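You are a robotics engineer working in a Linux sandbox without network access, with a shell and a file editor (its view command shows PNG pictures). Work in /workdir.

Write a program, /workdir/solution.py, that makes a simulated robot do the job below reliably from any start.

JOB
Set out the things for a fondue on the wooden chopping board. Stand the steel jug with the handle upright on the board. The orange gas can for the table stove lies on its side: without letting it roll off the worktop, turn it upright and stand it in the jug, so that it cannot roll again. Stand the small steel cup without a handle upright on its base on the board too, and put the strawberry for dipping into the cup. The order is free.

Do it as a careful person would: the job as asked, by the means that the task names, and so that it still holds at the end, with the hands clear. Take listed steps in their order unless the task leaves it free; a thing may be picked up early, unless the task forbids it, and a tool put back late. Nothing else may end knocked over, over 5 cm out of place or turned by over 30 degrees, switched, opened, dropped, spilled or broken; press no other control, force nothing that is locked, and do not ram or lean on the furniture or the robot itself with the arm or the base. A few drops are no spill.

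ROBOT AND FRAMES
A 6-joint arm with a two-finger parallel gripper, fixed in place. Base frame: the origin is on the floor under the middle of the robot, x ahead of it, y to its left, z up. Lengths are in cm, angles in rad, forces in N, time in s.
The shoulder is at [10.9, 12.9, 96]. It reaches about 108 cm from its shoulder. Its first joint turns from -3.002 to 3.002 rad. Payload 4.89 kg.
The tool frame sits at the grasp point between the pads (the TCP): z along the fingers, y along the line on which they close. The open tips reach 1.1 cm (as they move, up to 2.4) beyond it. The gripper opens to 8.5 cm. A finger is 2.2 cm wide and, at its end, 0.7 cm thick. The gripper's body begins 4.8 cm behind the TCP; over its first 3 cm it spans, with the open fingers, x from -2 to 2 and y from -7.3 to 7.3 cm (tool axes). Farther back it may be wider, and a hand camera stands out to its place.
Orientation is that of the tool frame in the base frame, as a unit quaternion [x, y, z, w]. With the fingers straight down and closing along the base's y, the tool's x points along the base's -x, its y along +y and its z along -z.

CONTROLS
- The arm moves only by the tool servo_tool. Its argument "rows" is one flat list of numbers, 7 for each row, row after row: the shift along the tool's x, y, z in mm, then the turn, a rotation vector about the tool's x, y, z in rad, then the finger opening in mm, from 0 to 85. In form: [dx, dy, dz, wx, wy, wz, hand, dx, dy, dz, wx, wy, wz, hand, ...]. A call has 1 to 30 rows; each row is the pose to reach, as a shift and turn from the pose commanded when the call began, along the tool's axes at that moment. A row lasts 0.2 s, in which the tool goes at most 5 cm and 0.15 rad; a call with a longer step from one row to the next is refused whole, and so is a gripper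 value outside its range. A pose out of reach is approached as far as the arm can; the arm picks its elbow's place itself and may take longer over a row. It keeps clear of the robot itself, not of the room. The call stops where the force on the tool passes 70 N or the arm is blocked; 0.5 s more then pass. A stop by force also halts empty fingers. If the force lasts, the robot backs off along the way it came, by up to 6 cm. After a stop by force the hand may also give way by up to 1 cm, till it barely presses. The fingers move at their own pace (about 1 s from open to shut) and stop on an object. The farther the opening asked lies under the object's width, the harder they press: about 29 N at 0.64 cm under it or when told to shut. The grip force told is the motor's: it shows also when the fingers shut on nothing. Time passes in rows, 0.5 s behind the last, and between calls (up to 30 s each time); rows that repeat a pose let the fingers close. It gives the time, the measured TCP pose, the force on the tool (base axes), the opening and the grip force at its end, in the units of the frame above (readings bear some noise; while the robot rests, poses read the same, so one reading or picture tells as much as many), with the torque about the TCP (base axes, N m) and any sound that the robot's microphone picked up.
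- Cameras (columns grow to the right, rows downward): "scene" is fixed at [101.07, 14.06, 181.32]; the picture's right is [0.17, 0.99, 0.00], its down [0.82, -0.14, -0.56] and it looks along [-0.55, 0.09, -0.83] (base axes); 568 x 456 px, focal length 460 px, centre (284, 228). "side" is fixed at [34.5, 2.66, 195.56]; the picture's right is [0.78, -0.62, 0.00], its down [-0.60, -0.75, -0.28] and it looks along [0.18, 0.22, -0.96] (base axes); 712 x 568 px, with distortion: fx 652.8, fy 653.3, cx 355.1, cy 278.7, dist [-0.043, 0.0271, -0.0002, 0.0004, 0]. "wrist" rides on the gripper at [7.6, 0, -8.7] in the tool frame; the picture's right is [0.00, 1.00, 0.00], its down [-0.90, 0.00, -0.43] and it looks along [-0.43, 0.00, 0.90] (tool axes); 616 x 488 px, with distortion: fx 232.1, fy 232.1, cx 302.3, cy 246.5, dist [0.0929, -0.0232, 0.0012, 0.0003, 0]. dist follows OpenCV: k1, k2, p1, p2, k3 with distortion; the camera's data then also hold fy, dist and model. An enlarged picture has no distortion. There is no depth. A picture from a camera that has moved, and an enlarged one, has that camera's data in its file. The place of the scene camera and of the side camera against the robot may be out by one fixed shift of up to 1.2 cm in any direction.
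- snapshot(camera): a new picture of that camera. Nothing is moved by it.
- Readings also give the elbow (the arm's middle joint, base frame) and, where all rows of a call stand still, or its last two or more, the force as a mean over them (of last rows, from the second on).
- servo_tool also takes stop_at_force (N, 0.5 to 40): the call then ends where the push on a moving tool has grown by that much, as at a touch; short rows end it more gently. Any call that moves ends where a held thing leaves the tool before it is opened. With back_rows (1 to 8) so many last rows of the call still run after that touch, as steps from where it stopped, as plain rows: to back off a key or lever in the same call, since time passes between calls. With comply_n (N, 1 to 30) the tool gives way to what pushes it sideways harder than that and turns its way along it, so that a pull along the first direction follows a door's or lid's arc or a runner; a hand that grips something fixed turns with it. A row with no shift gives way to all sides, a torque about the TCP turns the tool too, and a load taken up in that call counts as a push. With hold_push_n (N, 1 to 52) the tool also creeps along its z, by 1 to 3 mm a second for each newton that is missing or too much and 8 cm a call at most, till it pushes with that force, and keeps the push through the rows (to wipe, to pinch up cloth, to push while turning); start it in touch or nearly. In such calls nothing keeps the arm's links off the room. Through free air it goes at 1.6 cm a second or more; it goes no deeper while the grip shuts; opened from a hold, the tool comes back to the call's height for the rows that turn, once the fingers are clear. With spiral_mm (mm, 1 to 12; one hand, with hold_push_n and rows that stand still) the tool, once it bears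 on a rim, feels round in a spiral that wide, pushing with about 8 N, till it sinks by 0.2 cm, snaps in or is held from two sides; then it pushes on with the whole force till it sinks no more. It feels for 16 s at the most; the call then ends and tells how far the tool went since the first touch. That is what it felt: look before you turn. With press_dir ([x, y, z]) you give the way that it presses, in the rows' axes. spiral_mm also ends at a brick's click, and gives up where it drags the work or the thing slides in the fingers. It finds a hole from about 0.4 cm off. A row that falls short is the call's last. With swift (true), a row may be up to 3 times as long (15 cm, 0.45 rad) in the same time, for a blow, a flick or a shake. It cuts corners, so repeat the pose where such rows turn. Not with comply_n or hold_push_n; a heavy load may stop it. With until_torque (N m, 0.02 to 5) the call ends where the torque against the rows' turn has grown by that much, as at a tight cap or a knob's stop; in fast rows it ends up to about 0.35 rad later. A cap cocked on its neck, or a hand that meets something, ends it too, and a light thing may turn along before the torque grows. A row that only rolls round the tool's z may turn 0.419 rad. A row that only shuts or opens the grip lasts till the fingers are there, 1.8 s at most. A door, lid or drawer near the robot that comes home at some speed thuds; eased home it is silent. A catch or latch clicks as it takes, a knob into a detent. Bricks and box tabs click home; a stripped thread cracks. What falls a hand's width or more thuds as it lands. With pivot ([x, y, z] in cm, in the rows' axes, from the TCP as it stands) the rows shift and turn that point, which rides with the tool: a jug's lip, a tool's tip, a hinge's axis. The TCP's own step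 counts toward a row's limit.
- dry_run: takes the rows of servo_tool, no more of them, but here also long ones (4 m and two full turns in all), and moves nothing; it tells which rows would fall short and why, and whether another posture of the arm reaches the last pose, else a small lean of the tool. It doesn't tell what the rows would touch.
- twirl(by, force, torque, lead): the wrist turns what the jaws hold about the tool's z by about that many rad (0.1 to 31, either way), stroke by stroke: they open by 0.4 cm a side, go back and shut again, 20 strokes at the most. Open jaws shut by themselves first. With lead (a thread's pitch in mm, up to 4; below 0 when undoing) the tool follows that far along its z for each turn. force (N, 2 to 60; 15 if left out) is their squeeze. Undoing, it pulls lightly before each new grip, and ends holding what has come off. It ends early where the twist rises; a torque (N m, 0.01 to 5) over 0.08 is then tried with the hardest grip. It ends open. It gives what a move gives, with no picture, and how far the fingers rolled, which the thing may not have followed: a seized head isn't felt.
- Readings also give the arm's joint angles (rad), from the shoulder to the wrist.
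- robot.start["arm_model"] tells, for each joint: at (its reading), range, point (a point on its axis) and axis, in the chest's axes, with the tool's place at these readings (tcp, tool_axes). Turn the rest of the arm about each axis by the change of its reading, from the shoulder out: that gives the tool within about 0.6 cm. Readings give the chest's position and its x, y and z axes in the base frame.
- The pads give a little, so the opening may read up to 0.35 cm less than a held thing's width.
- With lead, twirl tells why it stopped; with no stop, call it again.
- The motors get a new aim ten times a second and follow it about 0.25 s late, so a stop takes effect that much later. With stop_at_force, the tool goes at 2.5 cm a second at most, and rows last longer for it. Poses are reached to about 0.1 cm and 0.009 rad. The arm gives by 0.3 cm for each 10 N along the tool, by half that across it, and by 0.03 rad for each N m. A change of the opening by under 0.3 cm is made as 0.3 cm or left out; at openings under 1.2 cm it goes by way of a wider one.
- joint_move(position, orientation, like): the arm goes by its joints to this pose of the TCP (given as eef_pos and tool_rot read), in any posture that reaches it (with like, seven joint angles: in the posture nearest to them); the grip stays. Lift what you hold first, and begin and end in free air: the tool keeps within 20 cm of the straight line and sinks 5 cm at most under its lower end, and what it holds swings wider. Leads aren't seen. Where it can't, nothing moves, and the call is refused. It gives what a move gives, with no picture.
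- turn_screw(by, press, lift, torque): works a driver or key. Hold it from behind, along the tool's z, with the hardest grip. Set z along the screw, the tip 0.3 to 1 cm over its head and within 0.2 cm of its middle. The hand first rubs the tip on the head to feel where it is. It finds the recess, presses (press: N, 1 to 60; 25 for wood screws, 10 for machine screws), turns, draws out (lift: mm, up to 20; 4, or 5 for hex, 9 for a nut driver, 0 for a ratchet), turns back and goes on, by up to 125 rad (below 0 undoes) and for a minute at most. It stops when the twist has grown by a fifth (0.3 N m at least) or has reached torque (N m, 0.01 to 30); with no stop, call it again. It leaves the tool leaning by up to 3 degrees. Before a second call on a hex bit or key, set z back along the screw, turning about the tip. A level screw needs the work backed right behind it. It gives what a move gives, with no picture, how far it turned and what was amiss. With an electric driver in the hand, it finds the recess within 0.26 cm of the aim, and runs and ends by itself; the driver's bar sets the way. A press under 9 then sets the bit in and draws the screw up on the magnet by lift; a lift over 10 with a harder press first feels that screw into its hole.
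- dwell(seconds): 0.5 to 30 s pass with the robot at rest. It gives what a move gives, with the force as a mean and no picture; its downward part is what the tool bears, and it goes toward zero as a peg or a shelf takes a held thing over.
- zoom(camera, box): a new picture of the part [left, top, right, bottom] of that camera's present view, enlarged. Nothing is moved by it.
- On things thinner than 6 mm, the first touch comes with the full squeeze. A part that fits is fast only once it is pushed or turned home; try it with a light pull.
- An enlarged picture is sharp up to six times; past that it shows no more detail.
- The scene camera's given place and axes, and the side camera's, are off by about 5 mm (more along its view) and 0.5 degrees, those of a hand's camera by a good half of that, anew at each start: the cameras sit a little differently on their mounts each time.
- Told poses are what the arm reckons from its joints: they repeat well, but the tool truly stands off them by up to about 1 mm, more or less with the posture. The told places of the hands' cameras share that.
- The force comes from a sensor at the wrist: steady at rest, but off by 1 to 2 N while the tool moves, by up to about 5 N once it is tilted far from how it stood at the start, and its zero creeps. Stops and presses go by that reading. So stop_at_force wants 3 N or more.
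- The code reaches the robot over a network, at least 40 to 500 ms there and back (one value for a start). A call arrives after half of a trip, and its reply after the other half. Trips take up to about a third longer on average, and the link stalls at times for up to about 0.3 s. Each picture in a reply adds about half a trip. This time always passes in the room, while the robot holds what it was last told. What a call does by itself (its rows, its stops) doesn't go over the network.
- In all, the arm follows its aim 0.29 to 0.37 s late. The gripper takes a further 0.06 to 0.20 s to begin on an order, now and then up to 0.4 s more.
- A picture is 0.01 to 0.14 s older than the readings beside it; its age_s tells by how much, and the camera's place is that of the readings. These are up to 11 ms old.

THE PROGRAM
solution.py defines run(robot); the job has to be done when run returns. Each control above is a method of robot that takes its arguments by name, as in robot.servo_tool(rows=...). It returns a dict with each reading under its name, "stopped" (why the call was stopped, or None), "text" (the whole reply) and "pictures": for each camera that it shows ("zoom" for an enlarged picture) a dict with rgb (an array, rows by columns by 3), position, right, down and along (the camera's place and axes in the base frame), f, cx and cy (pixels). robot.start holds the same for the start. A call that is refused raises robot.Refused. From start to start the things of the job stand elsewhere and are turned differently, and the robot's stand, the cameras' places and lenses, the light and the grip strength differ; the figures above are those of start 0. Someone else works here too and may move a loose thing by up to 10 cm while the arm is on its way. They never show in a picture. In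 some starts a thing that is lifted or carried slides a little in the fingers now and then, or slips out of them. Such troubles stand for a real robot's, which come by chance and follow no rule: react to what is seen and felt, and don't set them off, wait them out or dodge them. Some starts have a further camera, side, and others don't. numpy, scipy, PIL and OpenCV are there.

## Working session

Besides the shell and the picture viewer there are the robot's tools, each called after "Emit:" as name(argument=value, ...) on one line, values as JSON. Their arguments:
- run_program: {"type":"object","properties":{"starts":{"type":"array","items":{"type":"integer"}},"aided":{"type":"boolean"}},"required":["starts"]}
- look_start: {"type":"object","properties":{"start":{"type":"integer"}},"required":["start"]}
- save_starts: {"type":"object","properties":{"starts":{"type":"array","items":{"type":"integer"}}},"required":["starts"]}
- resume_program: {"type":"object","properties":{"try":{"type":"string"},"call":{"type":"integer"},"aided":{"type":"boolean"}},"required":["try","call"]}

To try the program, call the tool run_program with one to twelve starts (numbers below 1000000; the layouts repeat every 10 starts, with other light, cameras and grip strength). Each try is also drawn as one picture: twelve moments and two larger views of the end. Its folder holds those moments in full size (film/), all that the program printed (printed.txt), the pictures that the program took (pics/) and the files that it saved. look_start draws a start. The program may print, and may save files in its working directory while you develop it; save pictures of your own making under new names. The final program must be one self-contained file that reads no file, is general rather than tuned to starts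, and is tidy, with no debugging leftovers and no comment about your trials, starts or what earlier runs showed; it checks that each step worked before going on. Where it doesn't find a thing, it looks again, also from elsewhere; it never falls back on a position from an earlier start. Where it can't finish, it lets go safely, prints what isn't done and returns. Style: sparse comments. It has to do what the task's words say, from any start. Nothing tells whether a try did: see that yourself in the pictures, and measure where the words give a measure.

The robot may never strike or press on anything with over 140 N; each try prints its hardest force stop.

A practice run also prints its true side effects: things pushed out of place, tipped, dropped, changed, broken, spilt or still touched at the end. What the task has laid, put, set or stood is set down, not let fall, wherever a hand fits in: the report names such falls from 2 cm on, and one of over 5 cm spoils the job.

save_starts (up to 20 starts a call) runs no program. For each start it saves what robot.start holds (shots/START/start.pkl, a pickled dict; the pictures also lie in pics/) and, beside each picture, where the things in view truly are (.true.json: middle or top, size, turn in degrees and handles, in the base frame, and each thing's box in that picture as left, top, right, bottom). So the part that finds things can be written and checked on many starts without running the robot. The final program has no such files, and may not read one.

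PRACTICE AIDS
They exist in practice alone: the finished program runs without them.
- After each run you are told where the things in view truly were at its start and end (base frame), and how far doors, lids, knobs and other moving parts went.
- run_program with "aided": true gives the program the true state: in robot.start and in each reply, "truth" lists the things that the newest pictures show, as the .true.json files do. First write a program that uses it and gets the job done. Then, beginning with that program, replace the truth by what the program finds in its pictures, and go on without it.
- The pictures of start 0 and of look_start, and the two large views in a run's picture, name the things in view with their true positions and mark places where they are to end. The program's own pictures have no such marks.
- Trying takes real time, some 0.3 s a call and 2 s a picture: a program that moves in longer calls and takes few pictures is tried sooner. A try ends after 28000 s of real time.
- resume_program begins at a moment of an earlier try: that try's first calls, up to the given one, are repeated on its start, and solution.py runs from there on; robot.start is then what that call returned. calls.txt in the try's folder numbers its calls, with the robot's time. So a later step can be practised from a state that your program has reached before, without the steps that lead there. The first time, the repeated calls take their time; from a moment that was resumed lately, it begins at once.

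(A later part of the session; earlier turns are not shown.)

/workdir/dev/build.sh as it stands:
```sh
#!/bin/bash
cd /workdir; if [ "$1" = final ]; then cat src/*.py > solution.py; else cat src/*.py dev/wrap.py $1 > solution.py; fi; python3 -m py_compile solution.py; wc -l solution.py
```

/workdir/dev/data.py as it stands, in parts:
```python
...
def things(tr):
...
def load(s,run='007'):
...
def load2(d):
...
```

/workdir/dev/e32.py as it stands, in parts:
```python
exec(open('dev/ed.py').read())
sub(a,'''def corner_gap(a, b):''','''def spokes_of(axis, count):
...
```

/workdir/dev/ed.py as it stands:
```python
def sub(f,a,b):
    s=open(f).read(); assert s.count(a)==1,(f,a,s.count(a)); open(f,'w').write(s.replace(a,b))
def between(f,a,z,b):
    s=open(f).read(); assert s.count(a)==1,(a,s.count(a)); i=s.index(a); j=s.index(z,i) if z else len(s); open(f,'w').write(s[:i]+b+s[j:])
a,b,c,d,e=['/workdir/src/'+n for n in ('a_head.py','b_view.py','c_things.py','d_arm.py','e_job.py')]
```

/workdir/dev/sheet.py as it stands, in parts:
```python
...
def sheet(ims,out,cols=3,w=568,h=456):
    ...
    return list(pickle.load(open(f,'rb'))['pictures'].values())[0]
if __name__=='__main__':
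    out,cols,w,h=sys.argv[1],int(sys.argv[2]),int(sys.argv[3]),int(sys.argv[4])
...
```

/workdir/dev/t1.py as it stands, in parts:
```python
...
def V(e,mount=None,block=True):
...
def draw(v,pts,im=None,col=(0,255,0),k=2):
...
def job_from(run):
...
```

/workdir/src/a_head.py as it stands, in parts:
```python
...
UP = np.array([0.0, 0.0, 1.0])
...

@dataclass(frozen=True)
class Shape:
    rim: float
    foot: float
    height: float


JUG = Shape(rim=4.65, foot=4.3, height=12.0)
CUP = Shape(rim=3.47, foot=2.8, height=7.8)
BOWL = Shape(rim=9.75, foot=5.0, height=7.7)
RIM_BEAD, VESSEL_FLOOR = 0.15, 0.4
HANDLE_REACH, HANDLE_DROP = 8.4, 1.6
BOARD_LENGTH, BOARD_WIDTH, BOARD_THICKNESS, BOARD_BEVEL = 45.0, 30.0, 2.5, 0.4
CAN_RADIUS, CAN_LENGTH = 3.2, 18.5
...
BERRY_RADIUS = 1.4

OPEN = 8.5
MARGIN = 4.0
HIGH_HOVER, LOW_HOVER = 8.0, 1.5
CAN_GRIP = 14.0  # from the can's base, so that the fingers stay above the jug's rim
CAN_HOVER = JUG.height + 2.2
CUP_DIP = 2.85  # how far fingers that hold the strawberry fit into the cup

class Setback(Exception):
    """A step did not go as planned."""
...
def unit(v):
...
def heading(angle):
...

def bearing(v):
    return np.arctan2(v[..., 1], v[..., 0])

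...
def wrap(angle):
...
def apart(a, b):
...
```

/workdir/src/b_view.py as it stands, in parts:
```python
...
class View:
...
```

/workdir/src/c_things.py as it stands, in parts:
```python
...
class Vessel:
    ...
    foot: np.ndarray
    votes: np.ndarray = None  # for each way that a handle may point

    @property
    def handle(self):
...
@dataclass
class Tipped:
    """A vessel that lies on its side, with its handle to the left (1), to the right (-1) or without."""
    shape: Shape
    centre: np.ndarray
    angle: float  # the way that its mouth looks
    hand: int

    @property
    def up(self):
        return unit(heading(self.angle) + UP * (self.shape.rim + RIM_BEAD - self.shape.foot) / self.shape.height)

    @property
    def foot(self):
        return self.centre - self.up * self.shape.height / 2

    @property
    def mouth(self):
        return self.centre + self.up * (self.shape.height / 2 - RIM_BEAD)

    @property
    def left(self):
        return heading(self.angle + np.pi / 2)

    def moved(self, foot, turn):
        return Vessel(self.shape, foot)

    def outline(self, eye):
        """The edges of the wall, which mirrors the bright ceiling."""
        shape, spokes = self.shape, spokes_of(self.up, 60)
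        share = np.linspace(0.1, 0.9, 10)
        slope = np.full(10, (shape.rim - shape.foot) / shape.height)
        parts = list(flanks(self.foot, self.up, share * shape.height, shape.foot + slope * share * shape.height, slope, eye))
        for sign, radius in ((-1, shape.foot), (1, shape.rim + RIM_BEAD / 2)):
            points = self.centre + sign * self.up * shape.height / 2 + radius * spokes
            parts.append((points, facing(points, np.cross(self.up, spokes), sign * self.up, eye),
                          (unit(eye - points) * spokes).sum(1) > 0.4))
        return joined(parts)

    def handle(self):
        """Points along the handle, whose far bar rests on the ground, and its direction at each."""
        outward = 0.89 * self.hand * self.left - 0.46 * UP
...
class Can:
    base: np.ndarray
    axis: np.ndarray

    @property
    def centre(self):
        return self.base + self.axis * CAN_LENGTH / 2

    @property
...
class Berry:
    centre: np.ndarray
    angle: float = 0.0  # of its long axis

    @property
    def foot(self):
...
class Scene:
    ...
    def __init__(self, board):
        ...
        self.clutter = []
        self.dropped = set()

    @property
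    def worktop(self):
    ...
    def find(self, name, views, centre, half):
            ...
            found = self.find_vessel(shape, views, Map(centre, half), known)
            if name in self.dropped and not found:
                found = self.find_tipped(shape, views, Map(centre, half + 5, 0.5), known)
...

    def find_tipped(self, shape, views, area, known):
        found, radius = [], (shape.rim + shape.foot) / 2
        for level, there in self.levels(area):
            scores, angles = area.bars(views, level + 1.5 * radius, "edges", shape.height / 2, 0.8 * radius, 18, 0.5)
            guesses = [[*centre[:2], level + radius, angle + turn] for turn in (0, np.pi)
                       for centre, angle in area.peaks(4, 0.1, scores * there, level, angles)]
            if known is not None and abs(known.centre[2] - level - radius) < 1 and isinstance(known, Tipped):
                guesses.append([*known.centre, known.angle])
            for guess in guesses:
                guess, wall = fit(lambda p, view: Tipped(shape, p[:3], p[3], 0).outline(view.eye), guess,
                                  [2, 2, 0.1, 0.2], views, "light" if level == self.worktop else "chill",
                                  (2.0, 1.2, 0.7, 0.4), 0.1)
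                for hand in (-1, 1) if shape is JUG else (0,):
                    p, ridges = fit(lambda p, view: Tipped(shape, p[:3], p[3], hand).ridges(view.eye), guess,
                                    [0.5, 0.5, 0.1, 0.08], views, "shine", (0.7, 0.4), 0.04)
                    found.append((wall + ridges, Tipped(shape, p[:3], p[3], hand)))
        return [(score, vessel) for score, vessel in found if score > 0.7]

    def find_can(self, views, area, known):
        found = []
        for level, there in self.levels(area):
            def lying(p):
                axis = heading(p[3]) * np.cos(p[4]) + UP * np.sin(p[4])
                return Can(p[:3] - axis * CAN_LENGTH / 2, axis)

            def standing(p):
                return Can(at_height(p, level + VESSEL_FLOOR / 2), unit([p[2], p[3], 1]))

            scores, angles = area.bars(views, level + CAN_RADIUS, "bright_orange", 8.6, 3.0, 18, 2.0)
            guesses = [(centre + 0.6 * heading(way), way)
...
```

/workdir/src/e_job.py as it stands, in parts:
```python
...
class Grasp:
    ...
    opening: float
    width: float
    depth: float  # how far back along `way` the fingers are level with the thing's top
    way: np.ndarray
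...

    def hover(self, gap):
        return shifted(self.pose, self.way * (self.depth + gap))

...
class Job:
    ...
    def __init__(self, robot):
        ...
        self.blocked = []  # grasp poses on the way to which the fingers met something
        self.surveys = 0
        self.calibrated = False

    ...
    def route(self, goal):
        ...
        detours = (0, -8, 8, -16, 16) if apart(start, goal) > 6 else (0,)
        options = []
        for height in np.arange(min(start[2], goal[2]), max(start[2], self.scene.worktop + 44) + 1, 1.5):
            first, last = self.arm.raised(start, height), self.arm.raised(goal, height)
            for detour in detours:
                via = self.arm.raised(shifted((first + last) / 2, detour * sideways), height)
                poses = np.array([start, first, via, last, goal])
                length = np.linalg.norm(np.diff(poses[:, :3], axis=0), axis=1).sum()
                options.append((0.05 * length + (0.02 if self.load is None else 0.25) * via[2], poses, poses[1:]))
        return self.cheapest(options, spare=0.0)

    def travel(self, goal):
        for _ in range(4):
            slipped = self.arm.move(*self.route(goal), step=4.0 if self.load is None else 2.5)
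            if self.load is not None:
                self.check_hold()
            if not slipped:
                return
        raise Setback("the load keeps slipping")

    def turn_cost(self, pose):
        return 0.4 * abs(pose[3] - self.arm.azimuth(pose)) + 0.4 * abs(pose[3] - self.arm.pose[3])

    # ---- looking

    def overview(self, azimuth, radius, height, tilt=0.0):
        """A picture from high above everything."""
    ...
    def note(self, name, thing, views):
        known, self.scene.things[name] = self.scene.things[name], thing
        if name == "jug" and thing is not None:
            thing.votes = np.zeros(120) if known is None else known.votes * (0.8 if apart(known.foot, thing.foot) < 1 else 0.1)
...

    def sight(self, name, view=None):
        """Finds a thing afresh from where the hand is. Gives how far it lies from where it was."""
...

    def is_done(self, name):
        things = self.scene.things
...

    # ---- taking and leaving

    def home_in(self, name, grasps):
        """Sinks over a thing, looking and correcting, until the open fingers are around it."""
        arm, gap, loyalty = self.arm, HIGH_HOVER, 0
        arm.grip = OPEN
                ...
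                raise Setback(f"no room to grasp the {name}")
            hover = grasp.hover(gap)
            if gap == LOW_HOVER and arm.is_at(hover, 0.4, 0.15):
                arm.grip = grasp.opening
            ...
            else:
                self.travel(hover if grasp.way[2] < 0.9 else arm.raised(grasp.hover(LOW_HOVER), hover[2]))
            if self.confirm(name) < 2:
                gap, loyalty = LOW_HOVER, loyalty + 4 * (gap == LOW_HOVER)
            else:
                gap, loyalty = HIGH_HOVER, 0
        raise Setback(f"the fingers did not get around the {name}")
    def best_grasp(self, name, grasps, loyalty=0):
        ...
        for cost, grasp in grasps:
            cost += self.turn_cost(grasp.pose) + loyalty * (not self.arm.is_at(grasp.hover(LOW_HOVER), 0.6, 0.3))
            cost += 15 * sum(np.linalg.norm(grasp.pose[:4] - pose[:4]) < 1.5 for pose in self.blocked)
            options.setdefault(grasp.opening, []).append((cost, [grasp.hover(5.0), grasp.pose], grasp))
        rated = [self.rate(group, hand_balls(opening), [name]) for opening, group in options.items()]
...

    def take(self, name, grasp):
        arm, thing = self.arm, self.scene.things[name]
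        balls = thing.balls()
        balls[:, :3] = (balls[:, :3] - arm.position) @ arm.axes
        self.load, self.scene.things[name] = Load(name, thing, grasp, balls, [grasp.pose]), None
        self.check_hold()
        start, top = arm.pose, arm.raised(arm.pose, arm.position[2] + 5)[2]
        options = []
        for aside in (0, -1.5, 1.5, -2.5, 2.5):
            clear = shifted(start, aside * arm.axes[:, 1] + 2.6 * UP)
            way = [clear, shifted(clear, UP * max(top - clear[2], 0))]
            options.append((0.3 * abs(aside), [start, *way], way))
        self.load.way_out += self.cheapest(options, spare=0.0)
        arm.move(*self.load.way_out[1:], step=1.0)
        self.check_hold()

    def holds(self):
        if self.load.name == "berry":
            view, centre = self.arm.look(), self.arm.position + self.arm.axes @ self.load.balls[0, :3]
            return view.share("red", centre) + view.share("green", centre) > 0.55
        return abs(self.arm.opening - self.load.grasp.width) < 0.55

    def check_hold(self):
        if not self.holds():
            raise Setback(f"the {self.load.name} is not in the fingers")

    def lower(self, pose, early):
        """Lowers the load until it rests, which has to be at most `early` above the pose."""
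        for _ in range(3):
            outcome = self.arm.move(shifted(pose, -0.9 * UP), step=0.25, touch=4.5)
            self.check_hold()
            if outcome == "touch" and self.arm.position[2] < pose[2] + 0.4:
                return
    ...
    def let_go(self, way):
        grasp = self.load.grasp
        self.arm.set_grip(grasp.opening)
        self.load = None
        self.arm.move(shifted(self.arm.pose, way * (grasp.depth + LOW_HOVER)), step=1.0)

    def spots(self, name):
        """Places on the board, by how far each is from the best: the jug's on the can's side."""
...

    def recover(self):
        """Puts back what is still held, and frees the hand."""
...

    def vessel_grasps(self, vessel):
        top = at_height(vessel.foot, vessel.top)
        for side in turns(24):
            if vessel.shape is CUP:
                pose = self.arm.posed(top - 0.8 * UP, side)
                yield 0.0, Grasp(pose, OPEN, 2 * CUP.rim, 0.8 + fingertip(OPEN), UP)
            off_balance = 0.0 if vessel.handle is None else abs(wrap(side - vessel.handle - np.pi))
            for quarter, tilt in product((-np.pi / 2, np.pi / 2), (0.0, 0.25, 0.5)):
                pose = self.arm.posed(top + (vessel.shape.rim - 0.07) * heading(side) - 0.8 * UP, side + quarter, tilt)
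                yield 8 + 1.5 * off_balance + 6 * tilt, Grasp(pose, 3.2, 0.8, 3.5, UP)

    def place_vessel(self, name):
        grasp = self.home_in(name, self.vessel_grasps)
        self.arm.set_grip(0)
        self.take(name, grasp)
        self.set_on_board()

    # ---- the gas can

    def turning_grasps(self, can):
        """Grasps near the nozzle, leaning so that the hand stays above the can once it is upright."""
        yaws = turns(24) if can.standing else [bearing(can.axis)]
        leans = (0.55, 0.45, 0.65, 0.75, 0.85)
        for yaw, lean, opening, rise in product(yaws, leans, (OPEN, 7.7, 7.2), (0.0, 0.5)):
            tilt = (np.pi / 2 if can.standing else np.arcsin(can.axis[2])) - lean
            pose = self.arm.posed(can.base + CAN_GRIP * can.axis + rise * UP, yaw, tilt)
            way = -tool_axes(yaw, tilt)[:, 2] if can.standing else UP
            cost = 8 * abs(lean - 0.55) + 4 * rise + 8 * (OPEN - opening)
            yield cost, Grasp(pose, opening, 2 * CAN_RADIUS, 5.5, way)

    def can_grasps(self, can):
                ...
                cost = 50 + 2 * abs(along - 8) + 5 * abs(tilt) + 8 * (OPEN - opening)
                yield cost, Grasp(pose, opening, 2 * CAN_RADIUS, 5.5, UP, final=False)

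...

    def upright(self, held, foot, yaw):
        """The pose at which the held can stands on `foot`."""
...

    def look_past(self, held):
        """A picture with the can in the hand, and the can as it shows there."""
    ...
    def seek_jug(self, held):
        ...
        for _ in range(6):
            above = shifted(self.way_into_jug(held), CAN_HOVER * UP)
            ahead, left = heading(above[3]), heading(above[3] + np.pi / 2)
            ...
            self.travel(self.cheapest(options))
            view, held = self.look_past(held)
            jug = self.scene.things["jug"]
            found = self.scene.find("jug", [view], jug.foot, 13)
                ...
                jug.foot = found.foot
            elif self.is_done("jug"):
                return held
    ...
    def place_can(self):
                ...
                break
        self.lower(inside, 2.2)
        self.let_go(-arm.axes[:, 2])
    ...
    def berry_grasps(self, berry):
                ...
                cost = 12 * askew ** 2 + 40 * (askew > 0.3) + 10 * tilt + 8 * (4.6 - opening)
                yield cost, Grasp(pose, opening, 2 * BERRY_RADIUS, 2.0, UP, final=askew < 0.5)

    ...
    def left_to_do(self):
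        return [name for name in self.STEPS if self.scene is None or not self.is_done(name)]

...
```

View /workdir/v/a.png

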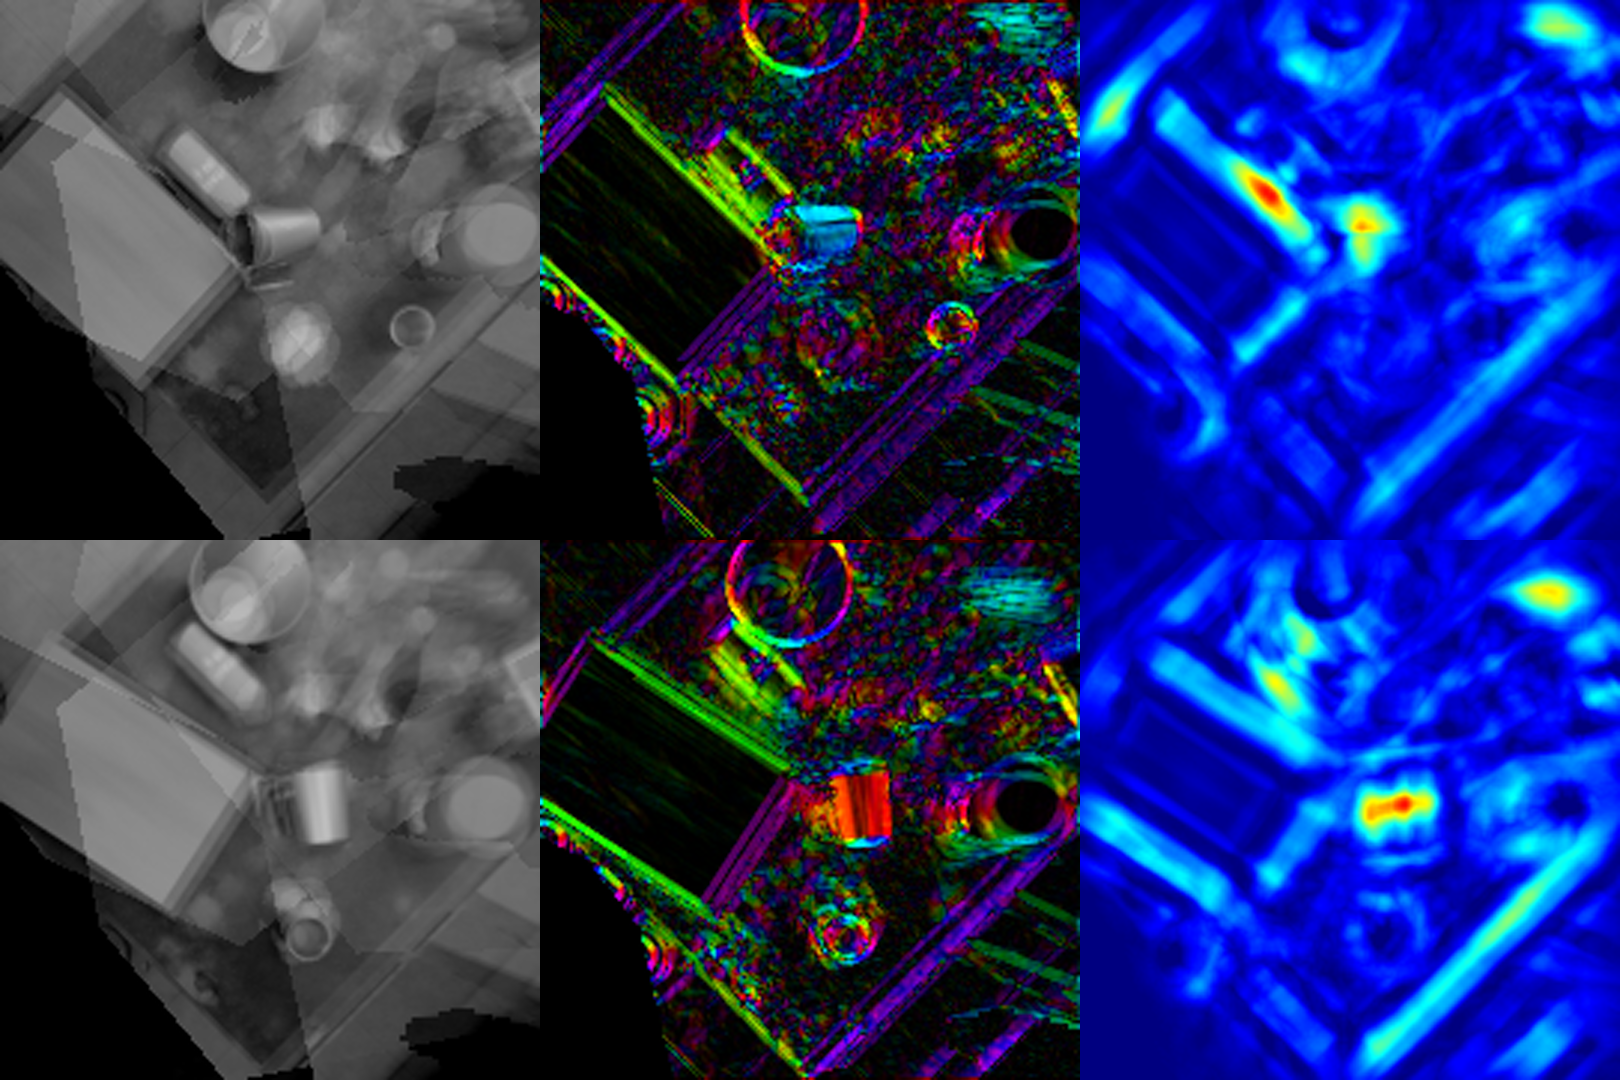

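```bash
cd /workdir; cat > dev/h6.py <<'E'
exec(open('dev/t1.py').read())
ims=[]
for run,j in (('019_start33',Tipped(JUG,np.array([61.1,36.25,94.85]),3.31,1)),('019_start34',Tipped(JUG,np.array([69.5,31.05,94.9]),1.71,1))):
    L,T=load2(run); m=L[9]['mount']
    i0=[i for i,e in enumerate(L) if i>9 and e['p'][2]>130][0]
    views=[V(L[i],m) for i in range(i0,i0+6)]
    for ft,fn,ct in (('light','outline',0.1),('light','outline',0.05),('shine','ridges',0.04)):
        print(run,ft,fit(lambda p, view: getattr(Tipped(JUG, p[:3], p[3], 1),fn)(view.eye), [*j.centre,j.angle],[.5,.5,.1,.08], views, ft,(0.7,0.4),ct))
    for v in views[2:6]:
        im=draw(v,j.outline(v.eye)[0][j.outline(v.eye)[2]],k=4); im=draw(v,j.ridges(v.eye)[0][j.ridges(v.eye)[2]],im,(255,0,0),4)
        x,y=(v.project(j.centre)*4).astype(int).clip(0,[2463,1951]); ims.append(cv2.copyMakeBorder(im,225,225,225,225,0)[y:y+450,x:x+450])
sheet(ims,'v/a.png',4,450,450)
E
python3 dev/h6.py
```

```text
019_start33 light (array([61.64, 35.94, 94.84,  3.27]), 0.37755102040816324)
019_start33 light (array([61.63, 35.97, 94.83,  3.27]), 0.4232081911262799)
019_start33 shine (array([61.07, 36.93, 94.85,  3.39]), 0.3333333333333333)
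019_start34 light (array([69.4 , 31.02, 94.93,  1.73]), 0.7631578947368421)
019_start34 light (array([69.4 , 31.02, 94.92,  1.73]), 0.7730263157894737)
019_start34 shine (array([69.85, 31.64, 94.94,  1.72]), 0.7017543859649122)
```

View /workdir/v/a.png

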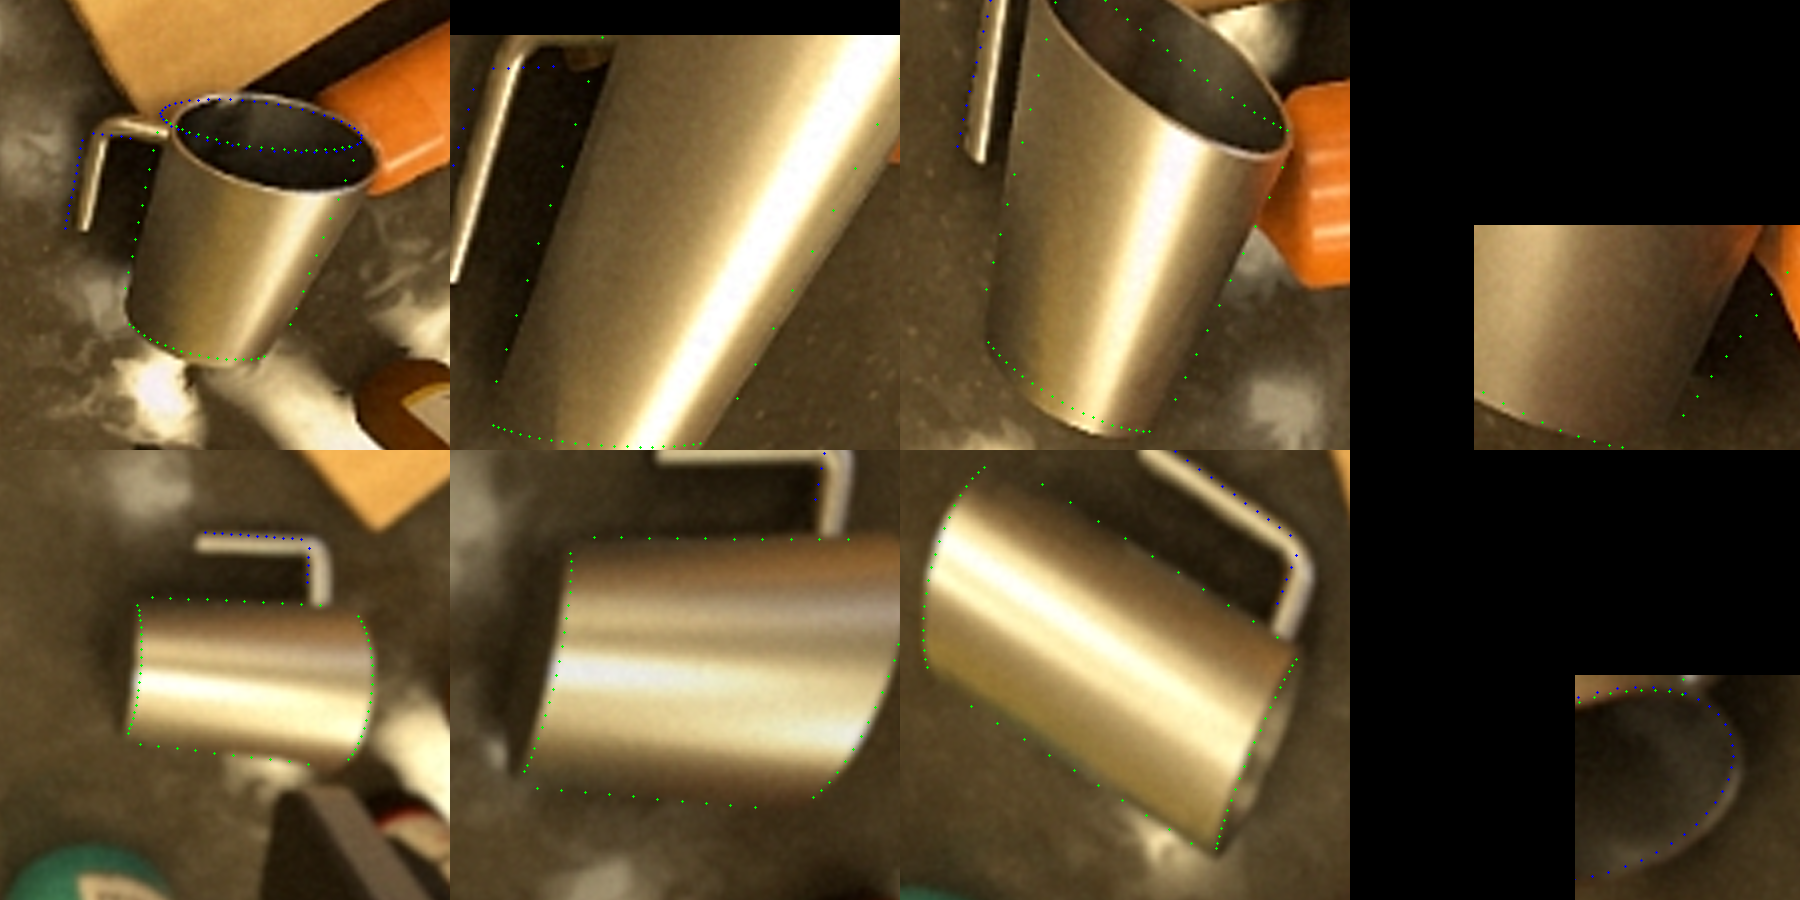

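```bash
cd /workdir; cat > dev/e33.py <<'E'
exec(open('dev/ed.py').read())
sub(a,'HANDLE_REACH, HANDLE_DROP = 8.4, 1.6','HANDLE_REACH, HANDLE_DROP = 8.3, 1.3')
sub(a,'''    height: float


JUG''','''    height: float

    @property
    def taper(self):
        return (self.rim - self.foot) / self.height


JUG''')
sub(a,'''def bearing(v):''','''def sloping(angle, pitch):
    return heading(angle) * np.cos(pitch) + UP * np.sin(pitch)


def bearing(v):''')
sub(c,'axis = heading(p[3]) * np.cos(p[4]) + UP * np.sin(p[4])','axis = sloping(*p[3:])')
between(c,'class Tipped:','@dataclass\nclass Can:','''class Tipped:
    """A vessel that lies on its side."""
    shape: Shape
    centre: np.ndarray
    up: np.ndarray  # from its foot to its mouth
    roll: float = None  # of the handle, from its left side over the top

    @property
    def foot(self):
        return self.centre - self.up * self.shape.height / 2

    @property
    def mouth(self):
        return self.centre + self.up * (self.shape.height / 2 - RIM_BEAD)

    @property
    def left(self):
        return unit(np.cross(UP, self.up))

    def moved(self, foot, turn):
        return Vessel(self.shape, foot)

    def wall(self, eye):
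        shape, spokes = self.shape, spokes_of(self.up, 60)
        along, slope = np.linspace(0.1, 0.9, 10) * shape.height, np.full(10, shape.taper)
        parts = list(flanks(self.foot, self.up, along, shape.foot + slope * along, slope, eye))
        for sign, radius in ((-1, shape.foot), (1, shape.rim + RIM_BEAD / 2)):
            points = self.centre + sign * self.up * shape.height / 2 + radius * spokes
            parts.append((points, facing(points, np.cross(self.up, spokes), sign * self.up, eye),
                          (unit(eye - points) * spokes).sum(1) > 0.4))
        return joined(parts)

    def rim(self, eye):
        spokes = spokes_of(self.up, 60)
        points = self.mouth + self.shape.rim * spokes
        return points, facing(points, np.cross(self.up, spokes), spokes, eye), unit(eye - points) @ self.up > 0.15

    def handle(self, eye):
        outward = np.cos(self.roll) * self.left + np.sin(self.roll) * np.cross(self.up, self.left)
        corner = self.foot + (self.shape.height - HANDLE_DROP) * self.up + HANDLE_REACH * outward
        steps = np.linspace(0.5, 6, 15)[:, None]
        points = np.vstack([corner - steps[:7] * outward, corner - steps * self.up])
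        aside = ((points - self.centre) * unit(np.cross(eye - points, self.up))).sum(1)
        return (points, facing(points, np.array([outward] * 7 + [self.up] * 15), outward + self.up, eye),
                np.abs(aside) > self.shape.rim + 0.8)

    def handle_points(self):
        return np.zeros((0, 3)) if self.roll is None else self.handle(self.centre + 50 * UP)[0][::3]

    def posts(self):
        radius = self.shape.rim
        return [post(self.centre + k * self.up * (self.shape.height / 2 - 0.7 * radius), -radius, radius, 1.1 * radius)
                for k in (-1, 0, 1)]

    def handle_posts(self):
        return [post(point, -0.6, 0.6, 0.7) for point in self.handle_points()]

    def balls(self):
        spokes = spokes_of(self.up, 12)
        rings = self.foot + self.shape.foot * spokes, self.mouth + self.shape.rim * spokes
        return as_balls(np.vstack([*rings, self.handle_points()]), 0)


''')
between(c,'    def find_tipped(self, shape, views, area, known):','    def find_can(','''    def find_tipped(self, shape, views, area, known):
        """Its wall mirrors the ceiling in bright streaks along the axis. It may lean on the board's edge."""
        def lying(p, roll=None):
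            return Tipped(shape, p[:3], sloping(*p[3:]), roll)

        radius, guesses, found = (shape.rim + shape.foot) / 2, [], []
        for level, there in self.levels(area):
            scores, angles = area.bars(views, level + 1.5 * radius, "edges", shape.height / 2, 0.8 * radius, 18, 0.5)
            for centre, angle in area.peaks(5, 0.1, scores * there, level + radius, angles):
                props = (0, -0.2, 0.2) if -shape.height < self.board.inset(centre) < 0 else (0,)
                guesses += [[*(centre + UP * abs(prop) * shape.height / 2), angle + turn, shape.taper + prop]
                            for turn, prop in product((0, np.pi), props)]
        if isinstance(known, Tipped):
            guesses.append([*known.centre, bearing(known.up), np.arcsin(known.up[2])])
        for guess in guesses:
            p, wall = max((fit(lambda p, view: lying(p).wall(view.eye), guess, [2, 2, 0.3, 0.2, 0.06], views, feature,
                               (2.0, 1.2, 0.7, 0.4)) for feature in ("light", "chill")[:1 + (self.board.inset(np.array(guess)) > 0)]),
                          key=lambda pair: pair[1])
            if wall < 0.4:
                continue
            p, rim = fit(lambda p, view: lying(p).rim(view.eye), p, [0.4, 0.4, 0.2, 0.05, 0.04], views, "shine",
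                         (0.6, 0.3), 0.04)
            handles = [fit(lambda roll, view: lying(p, roll[0]).handle(view.eye), [roll], [0.3], views, "shine",
                           (1.2, 0.6), 0.08) for roll in (-0.48, np.pi + 0.48) if shape is JUG]
            (roll,), handle = max(handles, key=lambda pair: pair[1], default=([None], 0))
            found.append((wall + (rim + handle) / 2, lying(p, roll)))
        return [(score, vessel) for score, vessel in found if score > 0.7]

''')
E
python3 dev/e33.py; cat > dev/h4.py <<'E'
exec(open('dev/t1.py').read())
_f=fit
def fit(*a,**k):
    r=_f(*a,**k)
    if VERB and r[1]>0.35: print('     fit',a[4],np.array(a[1]),'->',r[0],round(r[1],2))
    return r
VERB=False
def show(v,j,k=3):
    im=None
    for f,col in ((j.wall,(0,255,0)),(j.rim,(255,0,0)))+(((j.handle,(0,0,255)),) if j.roll is not None else ()):
        p,_,u=f(v.eye); im=draw(v,p[u],im,col,k)
    x,y=(v.project(j.centre)*k).astype(int).clip(0,[616*k-1,488*k-1]); return cv2.copyMakeBorder(im,175,175,175,175,0)[y:y+350,x:x+350]
if __name__=='__main__':
  ims=[]
  for run in ('019_start33','019_start34'):
    job,L,T=job_from(run); sc=job.scene; m=job.arm.mount
    i0=[i for i,e in enumerate(L) if i>9 and e['p'][2]>130][0]
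    views=[V(L[i],m) for i in range(i0,i0+6)]
    sc.dropped={'jug','cup'}; sc.things['jug']=None
    middle=np.mean([v.eye for v in views],0); middle+=12*heading(job.arm.azimuth(middle))
    VERB=True; t=time.time(); j=sc.find('jug',views,middle,60); 
    print(run,j,time.time()-t)
    print('cup?',sc.find_tipped(CUP,views,Map(middle,65,0.5),None)); VERB=False
    ims+=[show(v,j) for v in views[:5]]
  sheet(ims,'v/a.png',5,350,350)
E
python3 dev/h4.py
```

```text
     fit light [61.86 37.5  94.86  0.    0.03] -> [61.14 36.03 95.51  0.18 -0.31] 0.64
     fit light [61.86 37.5  96.06  0.   -0.17] -> [61.01 35.93 95.85  0.17 -0.33] 0.67
     fit light [61.86 37.5  94.86  3.14  0.03] -> [61.34 36.09 95.58  3.31  0.25] 0.71
     fit shine [61.34 36.09 95.58  3.31  0.25] -> [61.22 36.05 95.81  3.32  0.29] 0.8
     fit shine [-0.48] -> [-0.64] 0.36
     fit light [61.86 37.5  96.06  3.14 -0.17] -> [61.27 35.97 95.88  3.31  0.24] 0.72
     fit shine [61.27 35.97 95.88  3.31  0.24] -> [61.2  36.05 95.94  3.32  0.28] 0.8
     fit shine [-0.48] -> [-0.64] 0.36
     fit light [61.86 37.5  96.06  3.14  0.23] -> [61.22 35.99 95.86  3.31  0.26] 0.72
     fit shine [61.22 35.99 95.86  3.31  0.26] -> [61.2  36.06 95.93  3.32  0.28] 0.8
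     fit shine [-0.48] -> [-0.64] 0.36
019_start33 Tipped(shape=Shape(rim=4.65, foot=4.3, height=12.0), centre=array([61.2 , 36.05, 95.94]), up=array([-0.94, -0.17,  0.28]), roll=np.float64(-0.6417892214386667)) 5.39498233795166
cup? []
     fit light [69.24 31.1  95.03  1.57  0.03] -> [69.37 31.1  94.91  1.73  0.08] 0.84
     fit shine [69.37 31.1  94.91  1.73  0.08] -> [69.62 30.73 94.92  1.72  0.06] 0.39
     fit shine [-0.48] -> [-0.54] 0.62
     fit light [69.24 31.1  96.23  1.57 -0.17] -> [69.33 31.   95.09  1.73  0.05] 0.73
     fit shine [69.33 31.   95.09  1.73  0.05] -> [69.39 31.07 95.1   1.71  0.05] 0.39
     fit shine [-0.48] -> [-0.58] 0.63
     fit light [69.24 31.1  96.23  1.57  0.23] -> [69.27 31.15 95.07  1.73  0.12] 0.77
     fit shine [-0.48] -> [-0.61] 0.55
     fit light [69.24 31.1  95.03  4.71  0.03] -> [69.26 31.36 94.98  4.9  -0.14] 0.74
     fit light [69.24 31.1  96.23  4.71 -0.17] -> [69.21 31.42 95.14  4.9  -0.18] 0.7
     fit light [69.24 31.1  96.23  4.71  0.23] -> [68.41 30.39 96.17  4.62  0.2 ] 0.39
019_start34 Tipped(shape=Shape(rim=4.65, foot=4.3, height=12.0), centre=array([69.62, 30.73, 94.92]), up=array([-0.15,  0.99,  0.06]), roll=np.float64(-0.5440366373854217)) 3.725473403930664
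     fit light [51.74 60.6  93.7   2.62  0.09] -> [49.83 59.11 93.72  2.23  0.02] 0.49
     fit light [51.74 60.6  93.7   5.76  0.09] -> [49.74 59.32 93.67  5.67  0.03] 0.35
     fit light [66.74 29.6  93.7   1.75  0.09] -> [68.7  28.6  94.29  1.7  -0.  ] 0.41
     fit light [66.74 29.6  93.7   4.89  0.09] -> [68.78 28.11 94.02  4.87  0.11] 0.38
cup? []
```

```bash
cd /workdir; cat > dev/e34.py <<'E'
exec(open('dev/ed.py').read())
sub(a,'CAN_HOVER = JUG.height + 2.2\n','CAN_HOVER = JUG.height + 2.6\nRIM_GRIP = 2.0  # deep enough for the bead of the rim to sit behind the pads\n')
sub(c,'''            if name in self.dropped and not found:''','''            if not found and (len(views) > 1 or isinstance(known, Tipped)):''')
sub(c,'''        self.dropped = set()
''','')
between(c,'''            p, wall = max((fit(''','''            if wall < 0.4:''','''            features = ("light", "chill") if self.board.inset(np.array(guess)) > 0 else ("light",)
            p, wall = max((fit(lambda p, view: lying(p).wall(view.eye), guess, [2, 2, 0.3, 0.2, 0.06],
                               views, feature, (2.0, 1.2, 0.7, 0.4)) for feature in features), key=lambda pair: pair[1])
''')
sub(c,'''    votes: np.ndarray = None  # for each way that a handle may point
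''','''    votes: np.ndarray = None  # for each way that a handle may point
    up = UP
''')
sub(c,'''    axis: np.ndarray

    @property
    def centre(self):
        return self.base''','''    axis: np.ndarray
    up = UP

    @property
    def centre(self):
        return self.base''')
sub(c,'''    angle: float = 0.0  # of its long axis
''','''    angle: float = 0.0  # of its long axis
    up = UP
''')
sub(e,'''    width: float
''','''    widths: tuple  # the least and the most that the fingers read when they hold the thing
''')
sub(e,'''        self.surveys = 0
''','''        self.dropped = set()
        self.surveys = 0
''')
between(e,'    def travel(self, goal):','    def turn_cost(','''    def travel(self, goal):
        for _ in range(4):
            slipped = self.arm.move(*self.route(goal), step=4.0 if self.load is None else 1.5)
            if self.load is not None:
                self.check_hold()
            if not slipped:
                return
        raise Setback("the load keeps slipping")

    def upright(self, foot, up, spot, yaw):
        """The pose at which a load stands on a spot, given its foot and its up in the tool frame."""
        tilt = np.arctan2(-up[0], -up[2])
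        return self.arm.posed(spot - tool_axes(yaw, tilt) @ foot, yaw, tilt)

''')
between(e,'''        if name == "jug" and thing is not None:''','    def sight(','''        if name == "jug" and isinstance(thing, Vessel):
            thing.votes = sum((thing.handle_votes(view) for view in views if view.eye[2] > thing.top + 9), np.zeros(120))
            if isinstance(known, Vessel) and known.votes is not None:
                thing.votes += known.votes * (0.8 if apart(known.foot, thing.foot) < 1 else 0.1)

''')
between(e,'    def is_done(self, name):','    # ---- taking and leaving','''    def is_in_place(self, name):
        things = self.scene.things
        thing = things[name]
        if name not in self.HOLDERS:
            return isinstance(thing, Vessel) and self.scene.board.inset(thing.foot) > thing.shape.rim + 0.5
        holder = things[self.HOLDERS[name]]
        if thing is None or not isinstance(holder, Vessel):
            return False
        return apart(thing.centre, holder.foot) < holder.shape.rim - 1

''')
sub(e,'''                self.travel(hover if grasp.way[2] < 0.9 else arm.raised(grasp.hover(LOW_HOVER), hover[2]))
''','''                self.travel(arm.raised(hover, hover[2] + (0 if near else HIGH_HOVER)))
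''')
sub(e,'arm, gap, loyalty = self.arm, HIGH_HOVER, 0','arm, near, loyalty = self.arm, False, 0')
sub(e,'''            hover = grasp.hover(gap)
            if gap == LOW_HOVER and arm.is_at(hover, 0.4, 0.15):''','''            hover = grasp.hover
            if near and arm.is_at(hover, 0.4, 0.15):''')
sub(e,'''                gap, loyalty = LOW_HOVER, loyalty + 4 * (gap == LOW_HOVER)
            else:
                gap, loyalty = HIGH_HOVER, 0''','''                near, loyalty = True, loyalty + 4 * near
            else:
                near, loyalty = False, 0''')
sub(e,'''    def hover(self, gap):
        return shifted(self.pose, self.way * (self.depth + gap))''','''    @property
    def hover(self):
        return shifted(self.pose, self.way * (self.depth + LOW_HOVER))''')
sub(a,'HIGH_HOVER, LOW_HOVER = 8.0, 1.5','HIGH_HOVER, LOW_HOVER = 6.5, 1.5')
sub(e,'self.arm.is_at(grasp.hover(LOW_HOVER), 0.6, 0.3)','self.arm.is_at(grasp.hover, 0.6, 0.3)')
sub(e,'''            options.setdefault(grasp.opening, []).append((cost, [grasp.hover(5.0), grasp.pose], grasp))''',
'''            above = self.arm.raised(grasp.hover, grasp.hover[2] + 14)
            cost += 2 * max(grasp.hover[2] + 4 - above[2], 0)
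            options.setdefault(grasp.opening, []).append((cost, [above, grasp.hover, grasp.pose], grasp))''')
between(e,'    def take(self, name, grasp):','    def lower(self, pose, early):','''    def take(self, name, grasp):
        arm, thing, in_jug = self.arm, self.scene.things[name], name == "can" and self.is_in_place("can")
        balls = thing.balls()
        balls[:, :3] = (balls[:, :3] - arm.position) @ arm.axes
        self.load, self.scene.things[name] = Load(name, thing, grasp, balls, [grasp.pose]), None
        self.check_hold()
        start, top = arm.pose, arm.raised(arm.pose, arm.position[2] + 5)[2]
        options = []
        for aside in (0, -1.5, 1.5, -2.5, 2.5):
            clear = shifted(start, aside * arm.axes[:, 1] + 2.6 * UP)
            way = [clear, shifted(clear, UP * max(top - clear[2], 0))]
            options.append((0.3 * abs(aside), [start, *way], way))
        self.load.way_out += [shifted(start, CAN_HOVER * UP)] if in_jug else self.cheapest(options, spare=0.0)
        arm.move(*self.load.way_out[1:], step=1.0)
        self.check_hold()

    def holds(self):
        if self.load.name == "berry":
            view, centre = self.arm.look(), self.arm.position + self.arm.axes @ self.load.balls[0, :3]
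            return view.share("red", centre) + view.share("green", centre) > 0.55
        least, most = self.load.grasp.widths
        return least < self.arm.opening < most

    def check_hold(self):
        if not self.holds():
            self.dropped |= {self.load.name} - {"berry"}
            raise Setback(f"the {self.load.name} is not in the fingers")

''')
sub(e,'self.arm.position[2] < pose[2] + 0.4:','self.arm.position[2] < pose[2] + 0.8:')
sub(e,'''        self.arm.set_grip(grasp.opening)
        self.load = None
''','''        self.arm.set_grip(grasp.opening)
        self.dropped.discard(self.load.name)
        self.load = None
''')
between(e,'    def spots(self, name):','    def recover(self):','''    def spots(self):
        """Places on the board, each with its distance from the best one for the load.

        The cup keeps to the end that faces the strawberry, so that neither has to pass the jug.
        """
        board, origin = self.scene.board, self.scene.things["berry"] or self.load.thing
        along, across = heading(board.angle), heading(board.angle + np.pi / 2)
        along *= np.sign((origin.centre - board.centre) @ along)
        across *= np.sign((board.centre - self.arm.base) @ across)
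        best = board.centre + (6 * across - 3 * along if self.load.name == "jug" else 12 * along)
        spots = [board.centre + a * along + b * across for a, b in product(range(-12, 13, 3), range(-6, 7, 3))]
        return [(apart(spot, best), spot) for spot in spots]

    def set_on_board(self):
        arm, name, thing, grasp = self.arm, self.load.name, self.load.thing, self.load.grasp
        foot, up = np.array([thing.foot - grasp.pose[:3], thing.up]) @ tool_axes(*grasp.pose[3:])
        options = []
        for (distance, spot), turn in product(self.spots(), turns(12)):
            pose, there = self.upright(foot, up, spot, grasp.pose[3] + turn), thing.moved(spot, turn)
            cost = 0.4 * distance + self.turn_cost(pose)
            if name == "can":
                cost += self.best_grasp(name, [next(self.turning_grasps(there))])[0]
            options.append((cost, [shifted(pose, 8 * UP), shifted(pose, 2.5 * UP)], (pose, there)))
        pose, there = self.cheapest(options)
        self.travel(shifted(pose, 2.5 * UP))
        if name == "berry":
            arm.move(shifted(pose, 0.15 * UP), step=0.3, touch=3)
        else:
            self.lower(pose, 2.8)
        self.let_go(-arm.axes[:, 2] if isinstance(thing, Tipped) else grasp.way)
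        self.scene.things[name] = there
        arm.move(arm.raised(arm.pose, arm.position[2] + HIGH_HOVER))
        self.confirm(name)

''')
between(e,'    def vessel_grasps(self, vessel):','    def place_vessel(','''    def vessel_grasps(self, vessel):
        return self.righting_grasps(vessel) if isinstance(vessel, Tipped) else self.rim_grasps(vessel)

    def rim_grasps(self, vessel):
        top = at_height(vessel.foot, vessel.top)
        for side in turns(24):
            if vessel.shape is CUP:
                yield 0.0, Grasp(self.arm.posed(top - 0.8 * UP, side), OPEN, CUP_WIDTHS, 0.8 + fingertip(OPEN), UP)
            off_balance = 0.0 if vessel.handle is None else abs(wrap(side - vessel.handle - np.pi))
            point = top + (vessel.shape.rim - 0.07) * heading(side) - RIM_GRIP * UP
            for quarter, tilt in product((-np.pi / 2, np.pi / 2), (0.0, 0.25, 0.5)):
                pose = self.arm.posed(point + 2.4 * tilt * UP, side + quarter, tilt)
                yield 8 + 1.5 * off_balance + 8 * tilt, Grasp(pose, 3.2, WALL_WIDTHS, RIM_GRIP + 2.7, UP)

    def righting_grasps(self, vessel):
        """Grasps at the mouth of a tipped vessel, leaning halfway between how it lies and how it will stand."""
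        pitch = np.arcsin(vessel.up[2])
        for lean, way_round in product((0.8, 0.6, 1.0), (0, 1)):
            yaw, tilt = bearing(vessel.up) + np.pi * way_round, (pitch - lean) * (-1) ** way_round
            back = -tool_axes(yaw, tilt)[:, 2]
            if vessel.shape is CUP:
                pose = self.arm.posed(vessel.mouth - 1.5 * vessel.up, yaw, tilt)
                yield 6 * abs(lean - 0.8), Grasp(pose, OPEN, CUP_WIDTHS, 5.0, back)
            for side in (-1, 1) if lean > 0.7 else ():
                point = vessel.mouth + side * (vessel.shape.rim - 0.2) * vessel.left - 0.6 * vessel.up + 0.3 * UP
                beside_handle = vessel.roll is not None and side * np.cos(vessel.roll) > 0
                cost = 14 - 6 * lean + 6 * beside_handle
                yield cost, Grasp(self.arm.posed(point, yaw, tilt), 3.2, WALL_WIDTHS, 4.5, back)

''')
sub(a,'OPEN = 8.5\n','OPEN = 8.5\nWALL_WIDTHS, CUP_WIDTHS, CAN_WIDTHS = (0.15, 1.7), (6.2, 7.5), (5.85, 6.95)\n')
sub(e,'leans = (0.55, 0.45, 0.65, 0.75, 0.85)','leans = (0.55, 0.45, 0.35, 0.25, 0.7)')
sub(e,'yield cost, Grasp(pose, opening, 2 * CAN_RADIUS, 5.5, way)','yield cost, Grasp(pose, opening, CAN_WIDTHS, 5.5, way)')
sub(e,'Grasp(pose, opening, 2 * CAN_RADIUS, 5.5, UP, final=False)','Grasp(pose, opening, CAN_WIDTHS, 5.5, UP, final=False)')
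sub(e,'Grasp(pose, opening, 2 * BERRY_RADIUS, 2.0, UP, final=askew < 0.5)','Grasp(pose, opening, None, 2.0, UP, final=askew < 0.5)')
between(e,'    def upright(self, held, foot, yaw):','    def look_past(self, held):','''    def poses_in_jug(self, held):
        floor = self.scene.things["jug"].foot + VESSEL_FLOOR * UP
        return [self.upright(held.base, held.axis, floor, yaw) for yaw in self.arm.pose[3] + turns(24)]

    def way_into_jug(self, held):
        options = []
        for pose in self.poses_in_jug(held):
            back = shifted(pose, -tool_axes(*pose[3:])[:, 2] * 7)
            options.append((abs(pose[3] - self.arm.pose[3]), [shifted(pose, (CAN_HOVER + 1) * UP), pose, back], pose))
        return self.cheapest(options, hand_balls(OPEN), ["jug"])

''')
between(e,'''            above = shifted(self.way_into_jug(held), CAN_HOVER * UP)''','''            view, held = self.look_past(held)
            jug =''','''            options = []
            for pose, aside in product(self.poses_in_jug(held), (-9, 9)):
                above, ahead = shifted(pose, CAN_HOVER * UP), heading(pose[3])
                stand = shifted(above, aside * np.cross(UP, ahead) - (7 + 3 * misses) * ahead)
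                cost = 2 * self.turn_cost(stand) + (-1) ** misses * 0.1 * apart(stand, self.arm.position)
                options.append((cost, [above, stand], stand))
            self.travel(self.cheapest(options))
''')
sub(e,'elif self.is_done("jug"):','elif self.is_in_place("jug"):')
sub(e,'self.lower(inside, 2.2)','self.lower(inside, 2.8)')
sub(e,'''        return [name for name in self.STEPS if self.scene is None or not self.is_done(name)]''',
'''        return [name for name in self.STEPS if self.scene is None or name in self.dropped or not self.is_in_place(name)]''')
E
python3 dev/e34.py; dev/build.sh; cat > dev/h3.py <<'E'
exec(open('dev/t1.py').read())
for run in ['019_start30','019_start31','019_start32','019_start33','019_start34','019_start36','019_start37','018_start28','019_start29']:
    job,L,T=job_from(run); sc=job.scene; can=sc.things['can']; jug=sc.things['jug']
    t=time.time(); c,g=job.best_grasp('jug',job.vessel_grasps(jug)); print(run,'jug %.1f'%c,g.pose,'%.2fs'%(time.time()-t))
    job.load=Load('jug',jug,g,None,[]); d,spot=min(job.spots(),key=lambda s:s[0]); job.load=None
    sc.things['jug']=jug.moved(spot,0)
    c,g=job.best_grasp('can',job.can_grasps(can)); print('    can %.1f'%c,g.pose,g.opening,g.final,'spot',spot,'r %.0f'%apart(spot,job.arm.base))
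    out=[]
    sc.things['can']=None
    for lean in (0.7,0.55,0.45,0.35,0.25):
        ax=tool_axes(0.,-lean); held=Can(np.array([-14.,0,0])@ax,np.array([1.,0,0])@ax)
        job.load=Load('can',can,g,held.balls(),[]); n=m=0
        for pose in job.poses_in_jug(held):
            back=shifted(pose,-tool_axes(*pose[3:])[:,2]*7)
            n+=job.rate([(0,[shifted(pose,(CAN_HOVER+1)*UP),pose,back],1)],hand_balls(OPEN),['jug'])[1] is not None
            for aside in(-9,9):
                above,ahead=shifted(pose,CAN_HOVER*UP),heading(pose[3]); stand=shifted(above,aside*np.cross(UP,ahead)-7*ahead)
                m+=job.rate([(0,[above,stand],1)],job.loaded_hand())[1] is not None
        out.append((lean,n,m))
    print('    ',out)
E
python3 dev/h3.py
```

```text
1659 solution.py
019_start30 jug 8.8 [ 66.32  25.39 100.56  -0.79   0.  ] 0.08s
    can 7.0 [52.24 51.5  93.84 -0.78 -0.25] 8.5 True spot [38.26 39.39 93.12] r 51
     [(0.7, 14, 23), (0.55, 10, 16), (0.45, 7, 12), (0.35, 2, 5), (0.25, 1, 2)]
019_start31 jug 8.7 [ 78.39  16.98 100.49  -0.79   0.  ] 0.08s
    can 6.3 [64.26 43.15 93.72 -0.78 -0.25] 8.5 True spot [40.99 37.74 92.99] r 51
     [(0.7, 15, 25), (0.55, 12, 18), (0.45, 8, 12), (0.35, 2, 6), (0.25, 1, 3)]
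019_start32 jug 8.5 [ 58.24  40.38 100.53   0.     0.  ] 0.08s
    can 5.2 [52.87 61.82 93.71 -0.78 -0.24] 8.5 True spot [30.88 44.61 92.92] r 51
     [(0.7, 13, 20), (0.55, 9, 14), (0.45, 7, 10), (0.35, 2, 3), (0.25, 1, 3)]
019_start33 jug 9.0 [ 78.8   34.84 100.51  -0.79   0.  ] 0.05s
    can 3.8 [54.71 42.67 93.7  -0.79 -0.54] 8.5 True spot [32.99 42.37 92.89] r 50
     [(0.7, 13, 21), (0.55, 8, 14), (0.45, 7, 12), (0.35, 3, 4), (0.25, 0, 2)]
019_start34 jug 8.7 [ 76.4   17.13 100.54   0.79   0.  ] 0.08s
    can 5.2 [56.23 51.19 93.81 -0.78 -0.24] 8.5 True spot [33.73 43.09 93.06] r 51
     [(0.7, 14, 22), (0.55, 9, 14), (0.45, 7, 13), (0.35, 4, 5), (0.25, 0, 2)]
019_start36 jug 10.8 [ 84.83  24.86 101.07  -0.79   0.25] 0.08s
    can 6.4 [70.65 51.03 93.74 -0.78 -0.24] 8.5 True spot [43.92 43.84 92.95] r 58
     [(0.7, 17, 25), (0.55, 13, 18), (0.45, 11, 15), (0.35, 7, 11), (0.25, 2, 9)]
019_start37 jug 9.5 [ 85.06  16.54 100.56   0.     0.  ] 0.05s
    can 13.7 [53.42 52.66 93.74 -0.78 -0.34] 8.5 True spot [42.84 42.79 92.98] r 56
     [(0.7, 18, 26), (0.55, 13, 18), (0.45, 11, 15), (0.35, 5, 9), (0.25, 1, 7)]
018_start28 jug 8.8 [ 59.08  25.18 100.49  -0.79   0.  ] 0.06s
    can 6.3 [45.01 51.4  93.67 -0.78 -0.24] 8.5 True spot [31.31 39.7  92.87] r 47
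     [(0.7, 12, 20), (0.55, 7, 12), (0.45, 5, 10), (0.35, 2, 4), (0.25, 0, 1)]
019_start29 jug 8.8 [ 82.5   19.32 100.51   1.05   0.  ] 0.05s
    can 5.8 [64.62 57.09 93.92 -0.79 -0.24] 8.5 True spot [40.05 41.44 93.14] r 54
     [(0.7, 17, 24), (0.55, 13, 17), (0.45, 8, 14), (0.35, 4, 8), (0.25, 1, 4)]
```

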